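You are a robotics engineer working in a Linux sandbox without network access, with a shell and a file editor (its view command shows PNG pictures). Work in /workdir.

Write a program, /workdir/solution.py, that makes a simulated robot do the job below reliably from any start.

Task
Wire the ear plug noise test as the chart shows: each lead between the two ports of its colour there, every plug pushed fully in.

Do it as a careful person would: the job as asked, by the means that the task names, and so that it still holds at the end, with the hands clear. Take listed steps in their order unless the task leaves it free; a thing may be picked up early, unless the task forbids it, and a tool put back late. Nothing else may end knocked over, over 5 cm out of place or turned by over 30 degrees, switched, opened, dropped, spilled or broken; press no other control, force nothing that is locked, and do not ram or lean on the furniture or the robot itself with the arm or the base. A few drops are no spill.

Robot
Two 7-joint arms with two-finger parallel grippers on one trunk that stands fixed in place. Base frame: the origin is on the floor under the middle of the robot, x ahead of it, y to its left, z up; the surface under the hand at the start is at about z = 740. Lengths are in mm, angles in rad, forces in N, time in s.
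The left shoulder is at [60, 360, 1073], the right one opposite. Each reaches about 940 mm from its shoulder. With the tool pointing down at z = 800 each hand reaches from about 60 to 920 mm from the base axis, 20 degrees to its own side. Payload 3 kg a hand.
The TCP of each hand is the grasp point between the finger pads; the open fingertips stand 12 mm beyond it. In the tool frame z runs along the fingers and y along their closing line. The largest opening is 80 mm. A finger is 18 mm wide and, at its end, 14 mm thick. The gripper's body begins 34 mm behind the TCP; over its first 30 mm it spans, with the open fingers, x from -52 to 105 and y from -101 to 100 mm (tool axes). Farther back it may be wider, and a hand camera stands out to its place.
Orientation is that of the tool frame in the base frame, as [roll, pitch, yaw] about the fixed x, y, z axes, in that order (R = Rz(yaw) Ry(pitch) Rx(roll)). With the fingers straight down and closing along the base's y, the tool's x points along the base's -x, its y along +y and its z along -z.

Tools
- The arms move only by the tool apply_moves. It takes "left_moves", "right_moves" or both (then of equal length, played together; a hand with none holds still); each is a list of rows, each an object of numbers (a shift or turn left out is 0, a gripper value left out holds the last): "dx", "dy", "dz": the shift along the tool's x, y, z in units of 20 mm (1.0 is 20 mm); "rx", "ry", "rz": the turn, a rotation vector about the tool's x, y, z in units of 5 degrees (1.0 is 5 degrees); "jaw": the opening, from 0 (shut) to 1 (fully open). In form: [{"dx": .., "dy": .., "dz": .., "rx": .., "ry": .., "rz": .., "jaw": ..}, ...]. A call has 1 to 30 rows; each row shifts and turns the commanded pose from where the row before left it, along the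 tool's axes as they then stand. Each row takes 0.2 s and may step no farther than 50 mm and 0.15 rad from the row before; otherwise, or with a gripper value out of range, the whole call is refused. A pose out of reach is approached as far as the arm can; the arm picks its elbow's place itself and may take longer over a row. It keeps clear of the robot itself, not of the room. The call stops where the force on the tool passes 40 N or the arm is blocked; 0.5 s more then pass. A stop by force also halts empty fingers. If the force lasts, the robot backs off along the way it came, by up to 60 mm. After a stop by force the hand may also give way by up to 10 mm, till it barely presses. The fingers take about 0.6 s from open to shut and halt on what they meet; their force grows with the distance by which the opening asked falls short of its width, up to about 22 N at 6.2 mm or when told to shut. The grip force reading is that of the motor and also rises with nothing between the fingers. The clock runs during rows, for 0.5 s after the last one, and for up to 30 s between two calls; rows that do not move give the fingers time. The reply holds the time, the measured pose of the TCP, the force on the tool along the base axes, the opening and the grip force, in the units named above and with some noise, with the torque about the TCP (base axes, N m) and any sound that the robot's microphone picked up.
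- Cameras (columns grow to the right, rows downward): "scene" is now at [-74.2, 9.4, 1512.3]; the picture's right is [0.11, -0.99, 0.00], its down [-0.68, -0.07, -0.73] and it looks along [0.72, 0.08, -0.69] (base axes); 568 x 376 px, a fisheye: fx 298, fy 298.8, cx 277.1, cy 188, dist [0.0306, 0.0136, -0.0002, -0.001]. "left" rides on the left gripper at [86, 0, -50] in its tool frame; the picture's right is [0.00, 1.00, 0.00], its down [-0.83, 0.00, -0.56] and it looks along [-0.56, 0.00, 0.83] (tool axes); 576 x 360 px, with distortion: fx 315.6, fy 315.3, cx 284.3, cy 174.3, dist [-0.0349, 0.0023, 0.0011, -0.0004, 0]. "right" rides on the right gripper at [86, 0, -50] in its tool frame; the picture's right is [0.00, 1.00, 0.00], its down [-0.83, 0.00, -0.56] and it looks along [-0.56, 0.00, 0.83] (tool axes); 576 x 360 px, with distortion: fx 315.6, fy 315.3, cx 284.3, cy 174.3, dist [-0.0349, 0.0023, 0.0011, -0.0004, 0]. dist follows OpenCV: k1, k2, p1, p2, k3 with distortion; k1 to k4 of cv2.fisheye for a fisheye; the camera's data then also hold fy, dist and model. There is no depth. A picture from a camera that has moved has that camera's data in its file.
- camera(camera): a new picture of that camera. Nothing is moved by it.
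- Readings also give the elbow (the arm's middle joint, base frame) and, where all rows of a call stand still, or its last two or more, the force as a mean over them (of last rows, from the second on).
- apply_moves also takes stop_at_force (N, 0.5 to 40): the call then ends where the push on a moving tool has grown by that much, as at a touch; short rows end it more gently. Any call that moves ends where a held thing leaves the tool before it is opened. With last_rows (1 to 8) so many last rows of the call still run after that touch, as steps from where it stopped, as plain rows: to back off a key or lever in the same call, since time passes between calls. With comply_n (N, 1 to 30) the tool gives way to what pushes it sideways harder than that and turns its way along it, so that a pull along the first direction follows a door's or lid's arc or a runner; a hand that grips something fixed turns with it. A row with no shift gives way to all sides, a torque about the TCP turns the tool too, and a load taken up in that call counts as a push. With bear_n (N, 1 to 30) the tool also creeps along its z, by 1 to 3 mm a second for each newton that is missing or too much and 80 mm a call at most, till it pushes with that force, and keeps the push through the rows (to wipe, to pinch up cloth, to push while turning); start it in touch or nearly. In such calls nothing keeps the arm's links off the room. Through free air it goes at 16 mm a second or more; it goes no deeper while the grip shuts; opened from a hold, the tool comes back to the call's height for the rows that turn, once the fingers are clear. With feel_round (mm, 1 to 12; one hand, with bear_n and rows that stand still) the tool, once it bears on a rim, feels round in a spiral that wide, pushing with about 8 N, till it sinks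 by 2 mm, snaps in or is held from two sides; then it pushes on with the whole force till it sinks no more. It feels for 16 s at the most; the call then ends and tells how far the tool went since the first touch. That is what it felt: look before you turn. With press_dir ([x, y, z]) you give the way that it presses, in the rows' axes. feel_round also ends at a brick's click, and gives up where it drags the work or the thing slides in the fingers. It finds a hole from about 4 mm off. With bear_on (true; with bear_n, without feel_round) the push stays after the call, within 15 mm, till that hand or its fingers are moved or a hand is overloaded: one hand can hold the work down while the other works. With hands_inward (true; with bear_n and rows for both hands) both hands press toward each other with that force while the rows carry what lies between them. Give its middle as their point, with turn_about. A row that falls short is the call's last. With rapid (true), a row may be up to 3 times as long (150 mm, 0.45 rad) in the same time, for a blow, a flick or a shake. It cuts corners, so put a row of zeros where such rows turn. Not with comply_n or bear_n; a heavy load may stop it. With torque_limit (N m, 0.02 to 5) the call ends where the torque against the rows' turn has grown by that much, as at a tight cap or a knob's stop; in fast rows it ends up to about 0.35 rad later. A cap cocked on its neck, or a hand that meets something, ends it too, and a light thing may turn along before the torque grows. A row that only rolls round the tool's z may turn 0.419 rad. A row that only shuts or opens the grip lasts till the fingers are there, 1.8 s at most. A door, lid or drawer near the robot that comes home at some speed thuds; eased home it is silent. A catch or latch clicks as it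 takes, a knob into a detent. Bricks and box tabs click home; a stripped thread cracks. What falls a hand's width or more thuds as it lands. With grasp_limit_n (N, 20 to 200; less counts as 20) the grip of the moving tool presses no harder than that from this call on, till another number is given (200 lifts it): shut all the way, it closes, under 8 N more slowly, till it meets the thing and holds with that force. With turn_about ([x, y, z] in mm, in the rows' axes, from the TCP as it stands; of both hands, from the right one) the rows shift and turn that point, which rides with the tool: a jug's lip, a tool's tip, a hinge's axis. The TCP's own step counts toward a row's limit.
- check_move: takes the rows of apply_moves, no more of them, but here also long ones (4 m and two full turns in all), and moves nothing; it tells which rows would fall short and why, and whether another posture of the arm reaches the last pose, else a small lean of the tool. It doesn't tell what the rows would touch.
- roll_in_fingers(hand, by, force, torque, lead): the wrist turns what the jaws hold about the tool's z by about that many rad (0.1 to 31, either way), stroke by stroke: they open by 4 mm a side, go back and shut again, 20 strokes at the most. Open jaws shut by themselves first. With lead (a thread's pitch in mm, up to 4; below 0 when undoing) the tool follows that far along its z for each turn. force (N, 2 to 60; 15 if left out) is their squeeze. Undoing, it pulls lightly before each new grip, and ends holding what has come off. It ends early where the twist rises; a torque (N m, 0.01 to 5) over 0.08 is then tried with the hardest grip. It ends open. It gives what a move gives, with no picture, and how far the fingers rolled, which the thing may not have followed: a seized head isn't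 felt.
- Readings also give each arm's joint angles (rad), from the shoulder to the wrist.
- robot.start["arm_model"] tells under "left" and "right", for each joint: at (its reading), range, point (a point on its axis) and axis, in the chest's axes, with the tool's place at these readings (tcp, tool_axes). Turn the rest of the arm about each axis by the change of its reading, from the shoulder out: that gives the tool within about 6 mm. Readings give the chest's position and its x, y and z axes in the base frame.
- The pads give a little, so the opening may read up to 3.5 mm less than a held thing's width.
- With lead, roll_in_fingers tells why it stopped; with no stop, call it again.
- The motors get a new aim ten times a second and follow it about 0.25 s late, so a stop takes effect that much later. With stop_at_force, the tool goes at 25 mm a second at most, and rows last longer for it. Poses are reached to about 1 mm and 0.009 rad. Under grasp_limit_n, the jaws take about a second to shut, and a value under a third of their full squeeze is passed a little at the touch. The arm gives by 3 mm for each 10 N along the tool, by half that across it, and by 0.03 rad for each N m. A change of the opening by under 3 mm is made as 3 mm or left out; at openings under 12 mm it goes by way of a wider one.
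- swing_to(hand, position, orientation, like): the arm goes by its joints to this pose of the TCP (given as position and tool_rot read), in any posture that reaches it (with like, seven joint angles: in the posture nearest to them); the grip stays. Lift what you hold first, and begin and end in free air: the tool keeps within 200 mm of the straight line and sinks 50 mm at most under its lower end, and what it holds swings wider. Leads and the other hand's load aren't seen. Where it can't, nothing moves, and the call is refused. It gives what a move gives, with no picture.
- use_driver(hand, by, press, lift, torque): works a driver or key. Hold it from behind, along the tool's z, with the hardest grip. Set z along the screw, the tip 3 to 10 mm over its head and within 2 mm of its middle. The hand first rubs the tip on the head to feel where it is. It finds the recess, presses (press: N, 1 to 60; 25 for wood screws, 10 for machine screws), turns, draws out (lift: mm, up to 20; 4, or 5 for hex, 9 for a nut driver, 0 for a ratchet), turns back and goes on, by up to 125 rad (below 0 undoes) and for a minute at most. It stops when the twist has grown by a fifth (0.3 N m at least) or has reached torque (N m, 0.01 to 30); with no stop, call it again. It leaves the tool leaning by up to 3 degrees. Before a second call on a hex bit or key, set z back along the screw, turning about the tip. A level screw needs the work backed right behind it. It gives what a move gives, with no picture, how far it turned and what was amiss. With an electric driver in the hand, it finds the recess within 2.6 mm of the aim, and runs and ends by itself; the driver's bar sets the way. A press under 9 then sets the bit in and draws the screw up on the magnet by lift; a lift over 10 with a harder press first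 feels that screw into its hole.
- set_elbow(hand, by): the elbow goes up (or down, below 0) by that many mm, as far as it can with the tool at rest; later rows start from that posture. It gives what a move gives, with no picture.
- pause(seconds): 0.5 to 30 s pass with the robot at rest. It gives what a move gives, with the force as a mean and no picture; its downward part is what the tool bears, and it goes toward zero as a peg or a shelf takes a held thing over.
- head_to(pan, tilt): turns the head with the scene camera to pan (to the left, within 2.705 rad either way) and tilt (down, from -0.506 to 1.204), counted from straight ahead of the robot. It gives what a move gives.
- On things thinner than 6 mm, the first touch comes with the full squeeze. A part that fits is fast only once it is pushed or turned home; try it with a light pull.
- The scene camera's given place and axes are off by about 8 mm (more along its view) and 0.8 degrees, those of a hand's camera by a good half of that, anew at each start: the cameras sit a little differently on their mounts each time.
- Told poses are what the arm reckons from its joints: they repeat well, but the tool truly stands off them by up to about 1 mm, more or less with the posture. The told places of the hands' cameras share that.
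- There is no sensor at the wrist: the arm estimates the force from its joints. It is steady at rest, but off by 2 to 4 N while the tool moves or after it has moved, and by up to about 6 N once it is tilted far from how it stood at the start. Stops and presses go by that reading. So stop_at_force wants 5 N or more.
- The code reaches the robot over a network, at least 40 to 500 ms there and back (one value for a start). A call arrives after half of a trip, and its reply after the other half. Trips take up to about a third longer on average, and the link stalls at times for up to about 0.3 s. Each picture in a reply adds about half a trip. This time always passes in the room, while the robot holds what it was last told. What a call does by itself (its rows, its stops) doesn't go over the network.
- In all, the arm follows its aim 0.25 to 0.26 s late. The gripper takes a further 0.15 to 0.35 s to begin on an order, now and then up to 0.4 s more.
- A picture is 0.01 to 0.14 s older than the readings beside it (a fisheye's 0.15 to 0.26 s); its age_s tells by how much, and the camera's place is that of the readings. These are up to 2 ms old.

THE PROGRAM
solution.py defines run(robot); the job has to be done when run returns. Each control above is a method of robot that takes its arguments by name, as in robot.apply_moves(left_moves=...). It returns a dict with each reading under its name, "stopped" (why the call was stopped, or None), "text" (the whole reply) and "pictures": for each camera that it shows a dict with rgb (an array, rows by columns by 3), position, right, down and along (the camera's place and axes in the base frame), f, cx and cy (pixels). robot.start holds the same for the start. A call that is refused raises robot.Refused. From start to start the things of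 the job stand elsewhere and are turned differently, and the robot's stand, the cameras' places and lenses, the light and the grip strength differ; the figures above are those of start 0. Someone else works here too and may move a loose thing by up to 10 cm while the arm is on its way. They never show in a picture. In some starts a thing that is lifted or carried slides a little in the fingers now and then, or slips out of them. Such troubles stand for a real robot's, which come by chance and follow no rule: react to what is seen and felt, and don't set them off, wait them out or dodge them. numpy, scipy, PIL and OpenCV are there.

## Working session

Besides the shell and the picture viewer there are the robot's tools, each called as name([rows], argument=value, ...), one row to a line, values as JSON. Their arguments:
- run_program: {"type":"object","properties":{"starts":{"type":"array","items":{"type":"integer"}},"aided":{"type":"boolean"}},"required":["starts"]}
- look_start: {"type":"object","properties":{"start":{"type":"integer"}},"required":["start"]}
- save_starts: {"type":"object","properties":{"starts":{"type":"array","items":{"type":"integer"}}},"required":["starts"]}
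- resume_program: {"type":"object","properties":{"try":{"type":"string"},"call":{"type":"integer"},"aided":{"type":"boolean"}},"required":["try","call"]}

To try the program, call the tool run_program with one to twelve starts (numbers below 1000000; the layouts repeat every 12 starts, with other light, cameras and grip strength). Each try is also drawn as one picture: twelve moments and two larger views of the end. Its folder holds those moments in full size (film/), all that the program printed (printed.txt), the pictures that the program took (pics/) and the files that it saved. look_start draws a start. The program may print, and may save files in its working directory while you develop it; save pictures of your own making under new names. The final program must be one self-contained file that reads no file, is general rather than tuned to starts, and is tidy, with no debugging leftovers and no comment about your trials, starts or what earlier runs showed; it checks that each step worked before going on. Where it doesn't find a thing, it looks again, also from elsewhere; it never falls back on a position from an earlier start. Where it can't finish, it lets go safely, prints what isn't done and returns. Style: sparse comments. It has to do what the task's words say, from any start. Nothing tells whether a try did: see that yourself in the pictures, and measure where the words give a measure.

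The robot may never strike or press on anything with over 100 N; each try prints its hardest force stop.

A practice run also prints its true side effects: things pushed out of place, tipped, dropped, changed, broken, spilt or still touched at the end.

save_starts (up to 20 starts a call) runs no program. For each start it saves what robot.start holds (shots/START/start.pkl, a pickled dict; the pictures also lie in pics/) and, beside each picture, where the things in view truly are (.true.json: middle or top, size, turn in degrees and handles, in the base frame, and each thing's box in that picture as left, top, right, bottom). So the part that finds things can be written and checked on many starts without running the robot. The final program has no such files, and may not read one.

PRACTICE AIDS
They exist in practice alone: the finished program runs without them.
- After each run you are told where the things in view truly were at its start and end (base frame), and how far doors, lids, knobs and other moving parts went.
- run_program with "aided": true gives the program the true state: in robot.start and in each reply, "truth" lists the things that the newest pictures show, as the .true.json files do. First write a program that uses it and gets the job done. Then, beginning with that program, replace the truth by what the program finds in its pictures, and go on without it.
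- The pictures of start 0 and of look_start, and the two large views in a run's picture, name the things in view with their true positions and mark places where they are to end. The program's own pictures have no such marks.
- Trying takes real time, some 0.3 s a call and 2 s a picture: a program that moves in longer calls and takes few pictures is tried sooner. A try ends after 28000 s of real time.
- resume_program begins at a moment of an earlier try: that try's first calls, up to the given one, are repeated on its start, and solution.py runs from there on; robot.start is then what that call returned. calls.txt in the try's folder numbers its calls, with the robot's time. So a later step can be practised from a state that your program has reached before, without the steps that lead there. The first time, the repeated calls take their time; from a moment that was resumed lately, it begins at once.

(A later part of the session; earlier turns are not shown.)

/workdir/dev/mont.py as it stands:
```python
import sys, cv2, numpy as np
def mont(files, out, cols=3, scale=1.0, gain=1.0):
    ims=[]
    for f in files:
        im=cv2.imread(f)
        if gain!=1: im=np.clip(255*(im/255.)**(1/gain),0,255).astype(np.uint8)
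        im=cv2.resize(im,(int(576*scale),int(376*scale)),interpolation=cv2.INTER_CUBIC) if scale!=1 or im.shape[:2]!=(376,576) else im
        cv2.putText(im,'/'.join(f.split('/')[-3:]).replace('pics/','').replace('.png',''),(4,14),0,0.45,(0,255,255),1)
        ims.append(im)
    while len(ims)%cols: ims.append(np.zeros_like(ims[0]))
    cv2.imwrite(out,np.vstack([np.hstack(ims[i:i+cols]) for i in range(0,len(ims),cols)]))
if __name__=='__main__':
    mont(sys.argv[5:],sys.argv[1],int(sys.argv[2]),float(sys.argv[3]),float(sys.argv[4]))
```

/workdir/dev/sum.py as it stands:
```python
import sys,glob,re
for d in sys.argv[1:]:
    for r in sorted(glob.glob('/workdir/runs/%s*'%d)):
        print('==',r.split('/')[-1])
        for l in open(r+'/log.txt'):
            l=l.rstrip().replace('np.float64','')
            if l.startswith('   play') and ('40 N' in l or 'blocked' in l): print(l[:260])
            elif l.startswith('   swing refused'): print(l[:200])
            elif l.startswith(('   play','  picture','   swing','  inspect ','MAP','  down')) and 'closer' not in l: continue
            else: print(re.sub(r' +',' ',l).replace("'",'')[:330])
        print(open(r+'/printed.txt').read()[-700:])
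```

```bash
cd /workdir; cp -r src old/src_031; python3 dev/sum.py 031_start96 | grep -v "ring off\|push back\|shut in\|inspect closer\|^ push \[" | cut -c1-260 | head -120
```

```text
== 031_start96
row 16 [17.8 14.6 12.6 12. 10.1 8.9 23. 17.1 15.4 14.2 12.3 11.6 8.5 23.3 15.3 12.2]
sockets [3, 4, 4, 3, 3, 3, 3, 3] mount [-0.29043, -2.17181, 8.80718, 0.00082, 0.00534, 0.00043]
 test ears [752.6 180.4 780.7] -44.9
 level meter [600.5 42.2 780.4] -44.9
 battery pack [474.9 -75. 780.3] -47.0
 speaker [850.9 281.4 780.7] -45.5
sockets [2, 3, 4, 3, 3, 4, 3, 3] mount [-0.95833, -2.38459, 8.69583, 0.00025, 0.00469, -0.00013]
 test ears [752.5 179.1 780.5] -45.1
 level meter [600.5 41.2 780.5] -45.0
 battery pack [475.3 -83.6 780.7] -44.2
 speaker [851.7 278.1 780.5] -45.2
limits (array([-338., 34.]), array([480., 238.]))
options [(r, 341, 47, 46, 0, 0), (r, -118, 39, -135, 0, 0), (y, 318, 160, 40, 0, 0), (y, -140, 186, -141, 0, 0), (g, 245, 149, 42, 0, 0), (g, -214, 155, -138, 0, 0), (b, 180, 51, 46, 0, 0), (b, -278, 73, -138, 0, 0)]
 lay red at (230, 93, 6)
 pinch 284.0 47.0 deg 266 tilt 16 open 39 over 32 fwd False cost 3.5
options [(r, 246, 108, 6, 0, 0), (r, -175, 12, -105, 0, 0), (y, 318, 160, 41, 0, 0), (y, -140, 186, -141, 0, 0), (g, 245, 149, 42, 0, 0), (g, -214, 155, -138, 0, 0), (b, 181, 52, 41, 1, 0), (b, -278, 74, -138, 1, 0)]
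 lay red at (-146, 112, -105)
 pinch -108.0 48.0 deg -63 tilt 24 open 39 over 52 fwd True cost 3.3
options [(r, 234, 133, 26, 0, 0), (r, -129, 98, -76, 0, 0), (y, 318, 160, 41, 1, 0), (y, -141, 186, -139, 1, 0), (g, 245, 149, 40, 1, 0), (g, -215, 155, -138, 1, 0), (b, 181, 52, 42, 0, 0), (b, -278, 74, -139, 0, 0)]
 lay blue at (37, 84, -10)
 pinch 121.0 56.0 deg -8 tilt 24 open 39 over 36 fwd True cost 6.4
options [(r, 234, 134, 26, 0, 0), (r, -138, 106, -81, 0, 0), (y, 318, 160, 40, 2, 0), (y, -140, 187, -139, 2, 0), (g, 245, 149, 40, 2, 0), (g, -214, 155, -139, 2, 0), (b, 31, 69, -71, 0, 0), (b, -255, 76, -138, 0, 0)]
 lay red at (-78, 77, -68) regrip
 pinch -136.0 110.0 deg -79 tilt 0 open 22 over -20 fwd True cost 0.3
 regrip: off [ 0. -0.5 0.4]
 grip red -74.0 88.0 -68 skew 11 tilt 31 behind 27 -> level meter RIGHT back 0
 held [-1.2 -0.7 -0.1] 0.68
 held [-1.7 -0.8 -0.6] 0.69
 held [-1. -1.5 -0. ] 0.66
 poke 0 0 depth 2.6 side -0.2 up -0.7
 again depth 2.9 True F [-1.4 -2.1 -0.1]
 poke 0 -2.5 depth 2.2 side -0.5 up -0.1
 again depth 2.9 True F [-0.4 0.1 0.5]
 poke 0 2.5 depth 1.8 side 0.8 up -0.9
 again depth 1.5 True F [-1.3 -1.1 0.3]
 poke 0 -5 depth 1.3 side -0.1 up -0.5
 again depth 1.4 True F [-3.2 -1.3 -0.7]
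 poke 2.2 -1.2 depth 1.5 side 0.2 up -0.7
 again depth 2.5 True F [-2.5 -1.4 2.7]
 poke -2.2 -1.2 depth 8.2 side 1.3 up 0.6
 pushed level meter RIGHT snap slid 1.2 short 0.0 F [-5.9 0.1 2.3]
options [(r, 234, 135, 36, 0, 0), (y, 318, 160, 41, 2, 0), (y, -140, 186, -141, 2, 0), (g, 245, 149, 38, 2, 0), (g, -214, 155, -139, 2, 0), (b, 46, 58, -65, 1, 0), (b, -268, 72, -117, 1, 0)]
 lay green at (220, 209, 44)
 pinch 108.0 148.0 deg 290 tilt 8 open 57 over 112 fwd False cost 8.0
options [(r, 228, 162, 52, 0, 0), (y, 314, 162, 24, 0, 0), (y, -142, 186, -144, 0, 0), (g, -120, 60, 156, 0, 0), (g, -167, 163, -175, 0, 0), (b, 60, 35, -56, 2, 0), (b, -285, 64, -95, 2, 0)]
SETBACK the green lead cant be taken where it was meant to be
options [(r, 227, 162, 54, 0, 0), (y, 315, 162, 29, 0, 0), (y, -143, 186, -145, 0, 0), (g, 333, -37, 140, 0, 0), (g, -113, 157, 15, 0, 0), (b, 60, 35, -56, 2, 0), (b, -285, 64, -96, 2, 0)]
 lay blue at (35, 74, -12)
 pinch 62.0 48.0 deg -57 tilt 24 open 22 over -14 fwd True cost 4.7
options [(r, 193, 172, 39, 0, 0), (y, 315, 163, 29, 2, 0), (y, -143, 186, -143, 2, 0), (g, 144, 32, 64, 0, 0), (b, 33, 73, -35, 1, 0), (b, -319, 49, -103, 1, 0)]
 lay red at (188, 137, 7) regrip
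 pinch 190.0 172.0 deg 41 tilt 0 open 22 over -20 fwd True cost -0.1
 regrip: off [-0.1 -0.1 0.2]
 grip red 178.0 144.0 7 skew -34 tilt 31 behind 27 -> test ears RIGHT back 0
 held [ 2.3 -1. -0.3] 0.55
 held [ 2. -1. -0.6] 0.67
 held [ 2. -1. -0.6] 0.58
 poke 0 0 depth 6.5 side -0.6 up -0.8
 pushed test ears RIGHT snap slid -2.8 short 0.0 F [-2.8 -0.7 0.3]
options [(y, 315, 163, 30, 1, 0), (y, -143, 186, -143, 1, 0), (g, 151, 24, 73, 0, 0), (b, 32, 73, -35, 0, 0), (b, -320, 48, -104, 0, 0)]
 grip blue -314.0 53.0 -75 skew 29 tilt 31 behind 21 -> level meter LEFT back 0
 held [-3.9 -1. -0.5] 0.46
 poke 0 0 depth 5.7 side 0.2 up -1.0
 again depth 9.8 False F [ 0.1 0.1 -2.3]
 pushed level meter LEFT slid -6.9 short 6.9 F [-5.2 0.3 0.8]
 new grip 6.9
 pushed level meter LEFT snap slid 2.3 short 0.0 F [-4.5 0.6 1.2]
options [(y, 315, 163, 30, 1, 0), (y, -143, 187, -142, 1, 0), (g, 150, 25, 69, 0, 0), (g, 38, 63, 79, 0, 0), (b, 21, 85, -47, 0, 0)]
 lay blue at (142, 118, -17)
 pinch 23.0 126.0 deg -44 tilt 8 open 15 over 16 fwd True cost 1.4
options [(y, 315, 162, 30, 1, 0), (y, -143, 187, -142, 1, 0), (g, 150, 25, 71, 0, 0), (g, 39, 63, 81, 0, 0), (b, 139, 113, -23, 0, 0)]
 lay green at (-260, 119, -130)
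 pinch 39.0 64.0 deg 290 tilt 24 open 32 over -26 fwd False cost 3.8
SETBACK the hand did not get to where it was sent
SETBACK the hand did not get to where it was sent
SETBACK the hand did not get to where it was sent
options [(y, 315, 163, 30, 1, 0), (y, -143, 187, -141, 1, 0), (g, -226, 175, -166, 0, 0), (g, 150, 20, 61, 0, 0), (b, 139, 112, -21, 0, 0)]
 grip blue 135.0 123.0 -23 skew 0 tilt 31 behind 27 -> test ears LEFT back 0
 held [-1.3 -1.2 -0.4] 0.66
 poke 0 0 depth 7.9 side 0.1 up -1.0
 pushed test ears LEFT snap slid -0.9 short 0.0 F [-4.9 -0. 0.6]
options [(y, 315, 163, 31, 0, 0), (y, -143, 187, -141, 0, 0), (g, -226, 176, -165, 0, 0), (g, -113, 97, -2, 0, 0)]
 lay green at (244, 139, 39)
 pinch -147.0 125.0 deg 8 tilt 8 open 15 over 248 fwd True cost 4.5
options [(y, 315, 162, 30, 1, 0), (y, -144, 187, -141, 1, 0), (g, 154, 42, 19, 0, 0), (g, -123, 142, -120, 0, 0)]
   play 8 {} [496.   95.  870.8] F [-1.4 -0.6  0.2] op 80.0 q [ 0.3  0.2  0.3  2.4  0.1  0.4 -1.1]  stopped in row 7 (left hand): the force on the tool passed its limit at 40 N (the readings are from after the stop); the commanded pose is now the measured one
 STALL in travel
   play 3 {} [464.6  95.2 871.9] F [-0.8 -0.3  0.1] op 80.0 q [ 0.1  0.2  0.4  2.5  0.2  0.5 -1.5]  stopped in row 3 (left hand): the force on the tool passed its limit at 40 N (the readings are from after the stop); the commanded pose is now the measured one
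SETBACK the hand did not get to where it was sent
options [(y, 315, 162, 29, 1, 0), (y, -144, 187, -141, 1, 0), (g, 155, 42, 19, 0, 0), (g, -123, 142, -119, 0, 0)]
   play 8 {} [496.   94.8 871.1] F [-1.4 -0.5  1.8] op 80.0 q [ 0.3  0.2  0.3  2.4  0.1  0.4 -1.1]  stopped in row 7 (left hand): the force on the tool passed its limit at 40 N (the readings are from after the stop); the commanded pose is now the measured one
 STALL in travel
   play 3 {} [465.   94.7 871.7] F [-1.2  0.4  1.2] op 80.0 q [ 0.1  0.2  0.4  2.5  0.2  0.5 -1.5]  stopped in row 3 (left hand): the force on the tool passed its limit at 40 N (the readings are from after the stop); the commanded pose is now the measured one
SETBACK the hand did not get to where it was sent
options [(y, 315, 162, 30, 1, 0), (y, -144, 187, -141, 1, 0), (g, 154, 42, 19, 0, 0), (g, -123, 142, -120, 0, 0)]
   play 10 {} [486.7 100.4 870.1] F [ 0.4 -0.6  0.7] op 80.0 q [ 0.2  0.2  0.3  2.4  0.2  0.4 -1.5]  stopped in row 10 (left hand): the force on the tool passed its limit at 40 N (the readings are from after the stop); the commanded pose is now the measured on
 STALL in travel
SETBACK the hand did not get to where it was sent
options [(y, 315, 162, 30, 1, 0), (y, -144, 187, -141, 1, 0), (g, 154, 42, 17, 0, 0), (g, -123, 142, -119, 0, 0)]
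   play 10 {} [483.7  98.8 870. ] F [-1.9  0.4  1.4] op 80.0 q [ 0.2  0.2  0.3  2.5  0.1  0.4 -1.5]  stopped in row 10 (left hand): the force on the tool passed its limit at 40 N (the readings are from after the stop); the commanded pose is now the measured on
 STALL in travel
   play 3 {} [460.6  97.2 871.6] F [-3.2  2.4  4.3] op 80.0 q [ 0.2  0.2  0.4  2.5  0.2  0.5 -1.7]  stopped in row 3 (left hand): the force on the tool passed its limit at 40 N (the readings are from after the stop); the commanded pose is now the measured one
SETBACK the hand did not get to where it was sent
options [(y, 315, 162, 31, 1, 0), (y, -144, 186, -141, 1, 0), (g, 154, 42, 18, 0, 0), (g, -123, 142, -120, 0, 0)]
   play 14 {} [481.2 104.3 870.6] F [ 0.  -0.7  0. ] op 80.0 q [ 0.1  0.2  0.4  2.4  0.1  0.5 -1.9]  stopped in row 13 (left hand): the force on the tool passed its limit at 40 N (the readings are from after the stop); the commanded pose is now the measured on
 STALL in travel
   play 3 {} [453.9 103.5 871.4] F [-2.4  3.9  4.9] op 80.0 q [ 0.4  0.2  0.1  2.4  0.2  0.6 -2.3]  stopped in row 3 (left hand): the force on the tool passed its limit at 40 N (the readings are from after the stop); the commanded pose is now the measured one
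SETBACK the hand did not get to where it was sent
options [(y, 315, 162, 30, 1, 0), (y, -144, 187, -141, 1, 0), (g, 155, 42, 18, 0, 0), (g, -123, 142, -121, 0, 0)]
   play 14 {} [481.1 104.2 870.3] F [-2.1  1.9  0.3] op 80.0 q [ 0.1  0.2  0.4  2.4  0.1  0.5 -1.9]  stopped in row 13 (left hand): the force on the tool passed its limit at 40 N (the readings are from after the stop); the commanded pose is now the measured on
 STALL in travel
   play 3 {} [459.  100.7 870.1] F [-1.   0.7  1. ] op 80.0 q [ 0.4  0.2  0.1  2.4  0.3  0.6 -2.3]  stopped in row 3 (left hand): the force on the tool passed its limit at 40 N (the readings are from after the stop); the commanded pose is now the measured one
SETBACK the hand did not get to where it was sent
options [(y, 315, 163, 29, 1, 0), (y, -144, 187, -141, 1, 0), (g, 154, 42, 19, 0, 0), (g, -123, 142, -120, 0, 0)]
   play 9 {} [496.1 121.6 869.4] F [ 0.8  1.3 -0.7] op 80.0 q [ 0.1  0.2  0.3  2.5  0.2  0.4 -1.6]  stopped in row 9 (left hand): the force on the tool passed its limit at 40 N (the readings are from after the stop); the commanded pose is now the measured one
 STALL in travel
   play 3 {} [478.  122.9 871.5] F [-1.   0.3  1.2] op 80.0 q [ 0.1  0.2  0.3  2.5  0.2  0.5 -1.8]  stopped in row 3 (left hand): the force on the tool passed its limit at 40 N (the readings are from after the stop); the commanded pose is now the measured one
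SETBACK the hand did not get to where it was sent
options [(y, 315, 162, 28, 1, 0), (y, -144, 187, -141, 1, 0), (g, 154, 42, 18, 0, 0), (g, -123, 142, -121, 0, 0)]
```

```bash
cd /workdir; for r in runs/031*; do echo $r $(grep -c "^  rock" $r/log.txt) rocks $(grep -c "new grip" $r/log.txt) newgrips $(grep -c "press in" $r/log.txt) pressins $(grep -c "pushed.*snap" $r/log.txt) snaps $(grep -c "  lay " $r/log.txt) lays $(grep -c "  poke" $r/log.txt) pokes; done
```

```text
runs/031_start101 2 rocks 1 newgrips 0 pressins 8 snaps 4 lays 10 pokes
runs/031_start102 4 rocks 1 newgrips 0 pressins 6 snaps 7 lays 7 pokes
runs/031_start103 5 rocks 2 newgrips 1 pressins 8 snaps 3 lays 9 pokes
runs/031_start105 1 rocks 1 newgrips 0 pressins 8 snaps 5 lays 8 pokes
runs/031_start106 5 rocks 1 newgrips 0 pressins 8 snaps 7 lays 20 pokes
runs/031_start107 0 rocks 2 newgrips 0 pressins 8 snaps 3 lays 9 pokes
runs/031_start87 0 rocks 0 newgrips 0 pressins 8 snaps 3 lays 8 pokes
runs/031_start88 0 rocks 1 newgrips 0 pressins 8 snaps 2 lays 9 pokes
runs/031_start92 2 rocks 0 newgrips 0 pressins 8 snaps 6 lays 13 pokes
runs/031_start96 0 rocks 1 newgrips 0 pressins 5 snaps 10 lays 10 pokes
runs/031_start97 0 rocks 0 newgrips 0 pressins 4 snaps 3 lays 4 pokes
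runs/031_start98 1 rocks 1 newgrips 0 pressins 8 snaps 4 lays 10 pokes
```

```bash
cd /workdir; cat dev/pics.py; grep -n "MAP\|  lay\|  grip\|SETBACK\|pushed\|  picture" runs/031_start96/log.txt | sed -n 30,175p | awk '{printf "%s | ", $0} END {print ""}' | sed 's/  */ /g; s/picture/p/g; s/ left//g; s/clock [0-9.]*//g' | cut -c1-4500
```

```text
import sys,glob,subprocess
# pics.py run cols scale gain n...
r=glob.glob('/workdir/runs/%s*'%sys.argv[1])[0]
fs=[f for f in sorted(glob.glob(r+'/pics/*.png'),key=lambda f:int(f.split('/')[-1].split('_')[0])) if not f.split('/')[-1].startswith('000')]
sel=[fs[int(a)-1] if a.isdigit() else glob.glob(r+'/map%02d*.jpg'%int(a[1:]))[0] for a in sys.argv[5:]]
subprocess.run(['python3','/workdir/dev/mont.py','/tmp/m.png']+sys.argv[2:5]+sel)
146: p 27 | 148: p 28 | 149:MAP map03_survey  | 153: p 29 | 154:MAP map04_close  | 161: lay red at (-146, 112, -105) | 165: p 30 | 173: p 31 | 175: p 32 | 177: p 33 | 178:MAP map05_survey  | 182: p 34 | 183:MAP map06_close  | 193: lay blue at (37, 84, -10) | 197: p 35 | 205: p 36 | 207: p 37 | 209: p 38 | 210:MAP map07_survey  | 215: p 39 | 216:MAP map08_close  | 228: lay red at (-78, 77, -68) regrip | 232: p 40 | 238: p 41 | 239: grip red -74.0 88.0 -68 skew 11 tilt 31 behind 27 -> level meter RIGHT back 0 | 243: p 42 | 246: p 43 | 249: p 44 | 317: pushed level meter RIGHT snap slid 1.2 short 0.0 F [-5.9 0.1 2.3] | 320: p 45 | 323: p 46 | 325: p 47 | 327: p 48 | 329:MAP map09_survey  | 334: p 49 | 335:MAP map10_close  | 343: lay green at (220, 209, 44) | 347: p 50 | 355: p 51 | 357: p 52 | 359: p 53 | 361:MAP map11_survey  | 365: p 54 | 366:MAP map12_close  | 367:SETBACK the green lead can't be taken where it was meant to be | 368: p 55 | 373: p 56 | 375: p 57 | 377: p 58 | 379:MAP map13_survey  |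 384: p 59 | 385:MAP map14_close  | 394: lay blue at (35, 74, -12) | 398: p 60 | 405: p 61 | 407: p 62 | 409: p 63 | 411:MAP map15_survey  | 416: p 64 | 417:MAP map16_close  | 425: lay red at (188, 137, 7) regrip | 429: p 65 | 435: p 66 | 436: grip red 178.0 144.0 7 skew -34 tilt 31 behind 27 -> test ears RIGHT back 0 | 440: p 67 | 443: p 68 | 446: p 69 | 475: pushed test ears RIGHT snap slid -2.8 short 0.0 F [-2.8 -0.7 0.3] | 478: p 70 | 481: p 71 | 483: p 72 | 485: p 73 | 488:MAP map17_survey  | 492: p 74 | 493:MAP map18_close  | 500: grip blue -314.0 53.0 -75 skew 29 tilt 31 behind 21 -> level meter LEFT back 0 | 504: p 75 | 532: pushed level meter LEFT slid -6.9 short 6.9 F [-5.2 0.3 0.8] | 539: p 76 | 555: pushed level meter LEFT snap slid 2.3 short 0.0 F [-4.5 0.6 1.2] | 558: p 77 | 561: p 78 | 563: p 79 | 565: p 80 | 569:MAP map19_survey  | 574: p 81 | 575:MAP map20_close  | 585: lay blue at (142, 118, -17) | 589: p 82 | 597: p 83 | 599: p 84 | 601: p 85 | 605:MAP map21_survey  | 610: p 86 | 611:MAP map22_close  | 621: lay green at (-260, 119, -130) | 630:SETBACK the hand did not get to where it was sent | 631: p 87 | 642:SETBACK the hand did not get to where it was sent | 643: p 88 | 653:SETBACK the hand did not get to where it was sent | 654: p 89 | 662: p 90 | 664: p 91 | 666: p 92 | 670:MAP map23_survey  | 674: p 93 | 675:MAP map24_close  | 685: grip blue 135.0 123.0 -23 skew 0 tilt 31 behind 27 -> test ears LEFT back 0 | 689: p 94 | 719: pushed test ears LEFT snap slid -0.9 short 0.0 F [-4.9 -0. 0.6] | 722: p 95 | 725: p 96 | 727: p 97 | 729: p 98 | 734:MAP map25_survey  | 737: p 99 | 738:MAP map26_close  | 748: lay green at (244, 139, 39) | 752: p 100 | 760: p 101 | 762: p 102 | 764: p 103 | 767: p 104 | 770: p 105 | 774: p 106 | 777: p 107 | 781: p 108 | 784: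 p 109 | 788: p 110 | 791: p 111 | 793:MAP map27_survey  | 800:SETBACK the hand did not get to where it was sent | 801: p 112 | 806: p 113 | 808: p 114 | 810: p 115 | 813: p 116 | 816: p 117 | 820: p 118 | 823: p 119 | 827: p 120 | 830: p 121 | 834: p 122 | 837: p 123 | 839:MAP map28_survey  | 
```

```bash
cd /workdir; python3 dev/pics.py 031_start96 2 0.85 1.3 m3 m5 m7 m9 m10 m11 m13 m15 m21 m23 m25 m27; sed -n 621,662p runs/031_start96/log.txt | cut -c1-230;  sed -n 748,762p runs/031_start96/log.txt | cut -c1-230
```

```text
  lay green at (-260, 119, -130) 
  pinch 39.0 64.0 deg 290 tilt 24 open 32 over -26 fwd False cost 3.8
   play 1 {} [647.2 171.5 755.2] F [0.1 1.7 1.8] op 10.9 q [ 0.   0.7  0.3  2.   0.7  0.2 -1.7]  
   play 40 {'stop_at_force': 9} [375.   76.6 817.5] F [-0.5  0.6  1.5] op 10.9 q [ 1.3  0.6 -0.3  2.1  2.6 -0.5 -1.1]  
   play 40 {'stop_at_force': 9} [361.9  65.  816.9] F [-1.7  1.9  0.8] op 10.9 q [ 1.4  0.6 -0.4  2.1  2.9 -0.6 -1.2]  
   play 4 {} [363.3  63.7 814.1] F [-2.3  0.   1. ] op 10.9 q [ 1.4  0.7 -0.4  2.   2.9 -0.6 -1.2]  
   play 5 {} [363.4  62.7 812.6] F [0.4 0.4 0.5] op 10.9 q [ 1.4  0.7 -0.4  2.   2.9 -0.6 -1.1]  
   play 5 {} [364.4  63.2 810.8] F [0.2 1.5 1. ] op 10.9 q [ 1.4  0.7 -0.4  2.   2.9 -0.6 -1.1]  
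   play 10 {'stop_at_force': 8} [364.5  62.4 761.3] F [-2.2  0.   3.4] op 10.9 q [ 1.3  0.8 -0.2  2.   2.7 -0.5 -0.9]  
SETBACK the hand did not get to where it was sent
  picture 87 left
   play 1 {} [364.4  62.4 761.4] F [-2.2  0.   3.5] op 20.7 q [ 1.3  0.8 -0.2  2.   2.7 -0.5 -0.9]  
   play 4 {} [363.8  64.6 807.1] F [-0.8  0.1  2.4] op 20.7 q [ 1.4  0.7 -0.4  2.   2.9 -0.6 -1.1]  
   play 1 {} [363.7  64.5 809.4] F [ 0.3 -0.1  2.1] op 20.7 q [ 1.4  0.7 -0.4  2.   2.9 -0.6 -1.1]  
   play 1 {} [363.8  65.6 811.7] F [-1.2 -0.5  0.8] op 20.7 q [ 1.4  0.7 -0.4  2.   2.9 -0.6 -1.1]  
   play 4 {} [363.2  66.7 820.7] F [-0.4  0.5  1.2] op 20.7 q [ 1.4  0.6 -0.4  2.1  2.8 -0.6 -1.1]  
   play 4 {} [363.4  68.1 824.9] F [-2.5  0.9  1.9] op 20.7 q [ 1.4  0.6 -0.4  2.1  2.8 -0.6 -1.1]  
   play 4 {} [363.1  68.2 828.9] F [-1.4  1.7  1.6] op 20.7 q [ 1.4  0.6 -0.4  2.1  2.8 -0.6 -1.1]  
   play 1 {} [363.1  70.1 830.5] F [-4.3 -0.1  1. ] op 20.7 q [ 1.4  0.6 -0.4  2.1  2.8 -0.6 -1.1]  
   play 1 {} [363.   70.1 832.3] F [-2.5 -0.1  1.2] op 20.7 q [ 1.4  0.6 -0.4  2.1  2.8 -0.6 -1.2]  
   play 1 {} [362.8  71.3 833.4] F [-2.7 -0.7  1.3] op 20.7 q [ 1.4  0.6 -0.4  2.1  2.8 -0.6 -1.2]  
SETBACK the hand did not get to where it was sent
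  picture 88 left
   play 4 {} [362.7  71.9 835.5] F [-1.6  1.1  1.4] op 20.7 q [ 1.4  0.6 -0.4  2.1  2.8 -0.6 -1.2]  
   play 4 {} [362.1  73.1 837.7] F [-1.6  0.3  1.6] op 20.7 q [ 1.4  0.6 -0.5  2.1  2.9 -0.6 -1.2]  
   play 4 {} [361.8  73.6 839.5] F [-1.6  0.4  2.2] op 20.7 q [ 1.4  0.6 -0.5  2.1  2.9 -0.6 -1.2]  
   play 4 {} [361.8  74.5 841.6] F [-2.5 -0.3  1.3] op 20.7 q [ 1.4  0.5 -0.5  2.1  2.8 -0.6 -1.2]  
   play 3 {} [361.5  75.6 844.3] F [-1.8 -0.1 -0.3] op 20.7 q [ 1.4  0.5 -0.5  2.1  2.8 -0.6 -1.2]  
   play 3 {} [361.1  76.5 847.4] F [-2.4  1.1  1.6] op 20.7 q [ 1.4  0.5 -0.5  2.1  2.8 -0.6 -1.2]  
   play 12 {} [366.6  75.6 881.3] F [-0.1 -0.4  0.1] op 20.7 q [ 1.2  0.4 -0.3  2.2  2.8 -0.6 -1.6]  
   play 12 {} [366.3  77.  882.2] F [-1.4  0.6  0.9] op 20.7 q [ 1.1  0.3 -0.2  2.2  2.9 -0.6 -1.7]  
   play 12 {} [365.9  77.8 882.5] F [0.  1.5 2. ] op 20.7 q [ 1.1  0.3 -0.2  2.2  2.9 -0.6 -1.8]  
SETBACK the hand did not get to where it was sent
  picture 89 left
   play 4 {} [366.   79.4 893.1] F [-0.9  0.6  1.9] op 20.7 q [ 1.1  0.3 -0.2  2.2  2.9 -0.6 -1.8]  
   play 3 {} [366.1  79.  895.1] F [-1.7  2.   1.1] op 20.7 q [ 1.1  0.3 -0.2  2.2  2.9 -0.6 -1.8]  
   play 3 {} [364.7  79.9 897. ] F [-2.2  1.7  0.8] op 20.7 q [ 1.1  0.3 -0.2  2.2  2.9 -0.6 -1.8]  
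   play 3 {} [364.4  80.7 894.9] F [-2.  -0.8  0.3] op 20.7 q [ 1.1  0.3 -0.2  2.2  2.8 -0.6 -1.8]  
   play 2 {} [364.2  81.6 898.1] F [-2.2  0.5  1.2] op 20.7 q [ 1.1  0.3 -0.2  2.2  2.8 -0.6 -1.8]  
   play 2 {} [364.3  81.9 901.1] F [-1.6  0.5  0.6] op 20.7 q [ 1.1  0.3 -0.2  2.2  2.9 -0.6 -1.8]  
   swing [-0.2  0.4  0.3] [-0.   0.1  0.1] q [ 0.7 -0.2  0.   2.3 -0.   1.2 -0.1] 
  picture 90 left
  lay green at (244, 139, 39) 
  pinch -147.0 125.0 deg 8 tilt 8 open 15 over 248 fwd True cost 4.5
   play 1 {} [470.4  87.3 753.5] F [-1.3  0.3  2.4] op 2.7 q [ 0.7  0.5 -0.1  2.4 -0.2  0.1  1. ]  
   play 30 {'stop_at_force': 9} [555.6 214.4 781. ] F [-2.2 -0.1  1.3] op 2.7 q [ 0.6  0.5 -0.2  2.4 -0.1  0.2  1.1]  
  picture 100 left
   play 8 {'stop_at_force': 8} [531.9 195.6 758.8] F [-0.9 -0.1  0.6] op 2.7 q [ 0.6  0.5 -0.2  2.4 -0.1  0.2  1.1]  
   play 1 {} [532.3 195.2 759.2] F [-0.5 -0.7  0.3] op 14.4 q [ 0.6  0.5 -0.2  2.4 -0.1  0.2  1.1]  
   play 1 {} [532.9 194.4 759.4] F [ 0.1 -1.4  0.3] op 24.2 q [ 0.6  0.5 -0.2  2.4 -0.1  0.2  1.1]  
   play 4 {} [531.8 195.  813.6] F [-1.1 -0.2 -0.1] op 24.6 q [ 0.6  0.4 -0.3  2.4 -0.1  0.3  1.2]  
   play 1 {} [533.9 192.2 815. ] F [ 5.1 -6.3  0.4] op 79.2 q [ 0.6  0.4 -0.3  2.4 -0.1  0.3  1.1]  
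   play 4 {} [527.9 198.2 970.4] F [-1.5  0.4  2.3] op 80.0 q [ 0.7 -0.  -0.3  2.4 -0.2  0.7  1.2]  
   swing [-0.3 -0.6 -0.4] [ 0.1 -0.   0. ] q [ 0.8 -0.2 -0.   2.3 -0.   1.2 -0.1] 
  picture 101 left
   swing [ 0.4 -0.3 -0.3] [0.  0.  0.1] q [ 0.6  0.  -0.2  2.1 -0.1  1.2 -0.5] 
  picture 102 left
```

View /tmp/m.png

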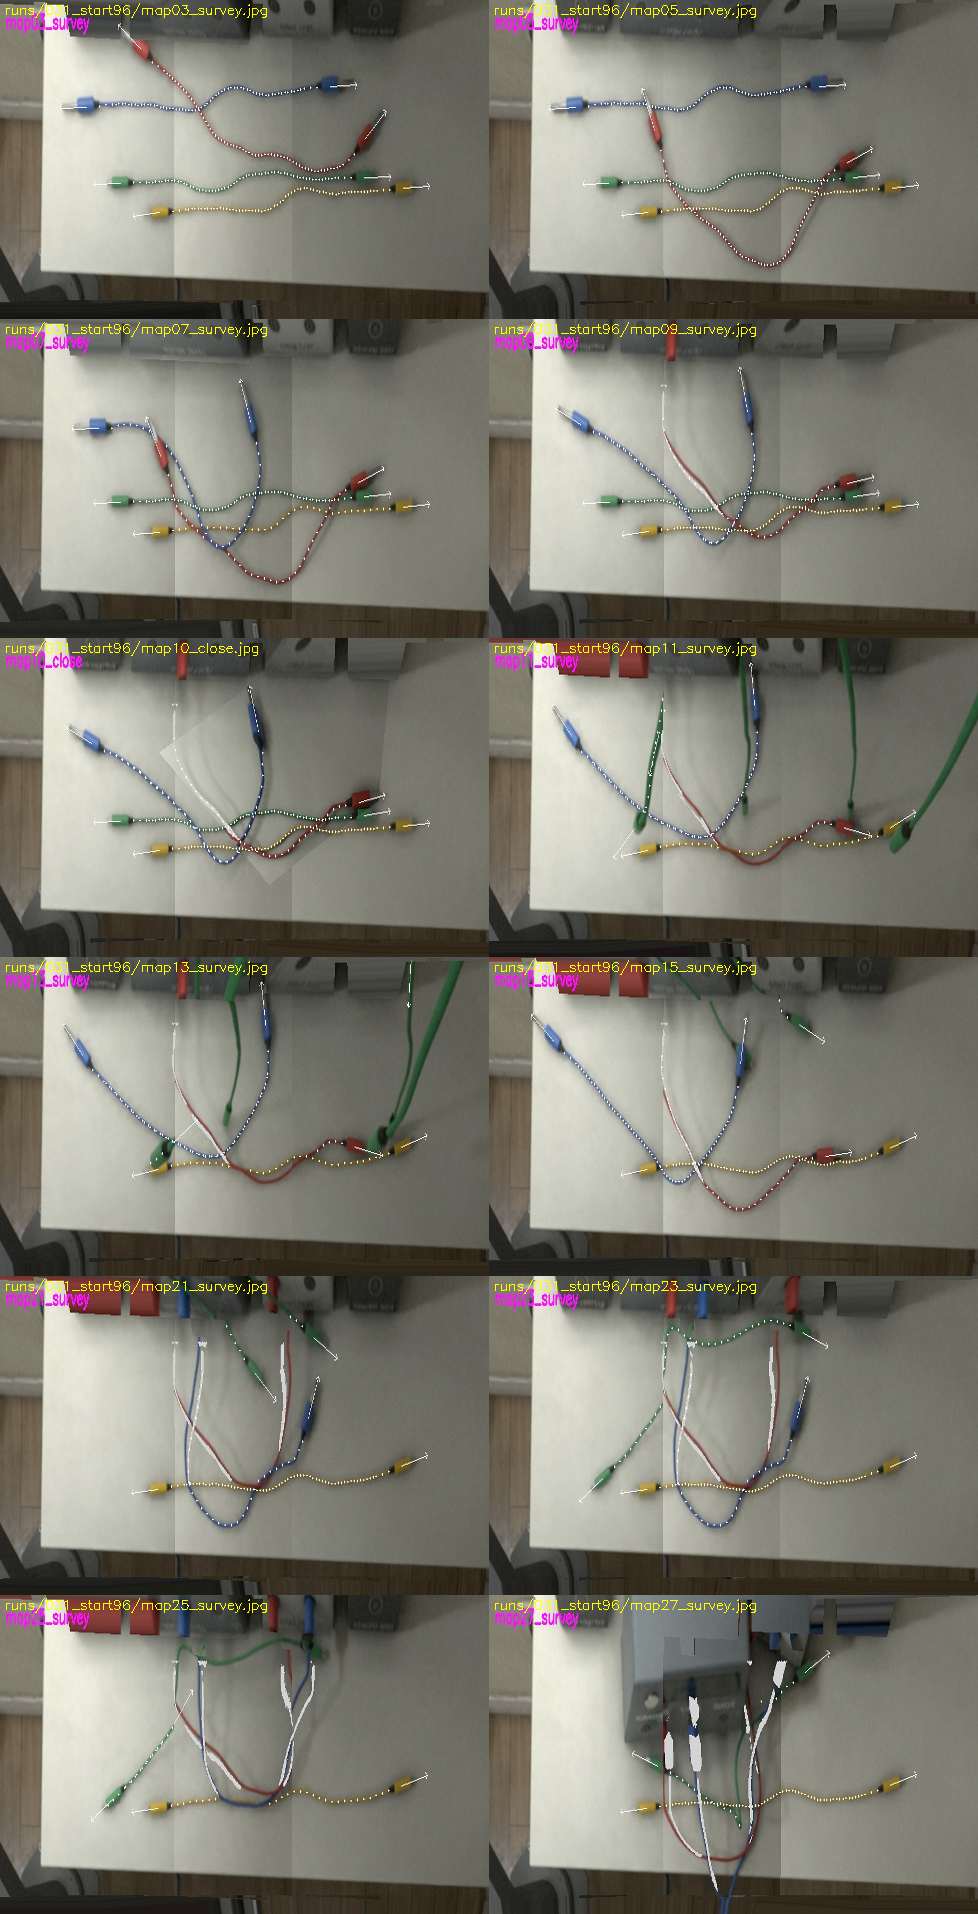

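```bash
cd /workdir; python3 dev/pics.py 031_start96 3 0.75 1.3 49 50 51 54 55 59 99 100 101 102 103 104; sed -n 343,357p runs/031_start96/log.txt | cut -c1-200
```

```text
  lay green at (220, 209, 44) 
  pinch 108.0 148.0 deg 290 tilt 8 open 57 over 112 fwd False cost 8.0
   play 1 {} [639.5 279.5 753.3] F [0.6 0.5 1.1] op 2.7 q [ 0.   0.7  0.1  2.1  0.2  0.4 -1.3]  
   play 25 {'stop_at_force': 9} [591.  315.4 780.8] F [-2.2  0.8  1.7] op 2.7 q [-0.2  0.5  0.2  2.2 -0.   0.5 -2.3]  
  picture 50 left
   play 6 {'stop_at_force': 8} [580.7 304.9 759.2] F [-1.1  1.7  0.8] op 2.7 q [-0.1  0.6  0.2  2.2 -0.   0.5 -2.3]  
   play 1 {} [580.8 305.  759.2] F [-1.5  1.7  0.8] op 14.4 q [-0.1  0.6  0.2  2.2 -0.   0.5 -2.3]  
   play 1 {} [580.8 305.  759.2] F [-1.2  1.6  0.6] op 24.6 q [-0.1  0.6  0.2  2.2 -0.   0.5 -2.3]  
   play 4 {} [580.  304.5 813.6] F [-0.9  1.5  1.7] op 24.6 q [-0.2  0.4  0.2  2.2  0.   0.6 -2.3]  
   play 1 {} [580.2 304.5 813.6] F [-0.8  1.7  1.8] op 80.0 q [-0.2  0.4  0.2  2.2  0.   0.6 -2.3]  
   play 4 {} [579.3 304.8 969.5] F [-1.6 -0.4  0.2] op 80.0 q [-0.2  0.1  0.3  2.2  0.1  0.9 -2.3]  
   swing [-0.4 -0.2 -0.1] [-0.1 -0.1 -0.1] q [ 0.1  0.4 -0.1  1.6 -0.1  1.3 -0.8] 
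  picture 51 left
   swing [ 0.2 -0.2 -0.3] [0.1 0.1 0.2] q [ 0.3  0.   0.   2.1 -0.1  1.2 -0.4] 
  picture 52 left
```

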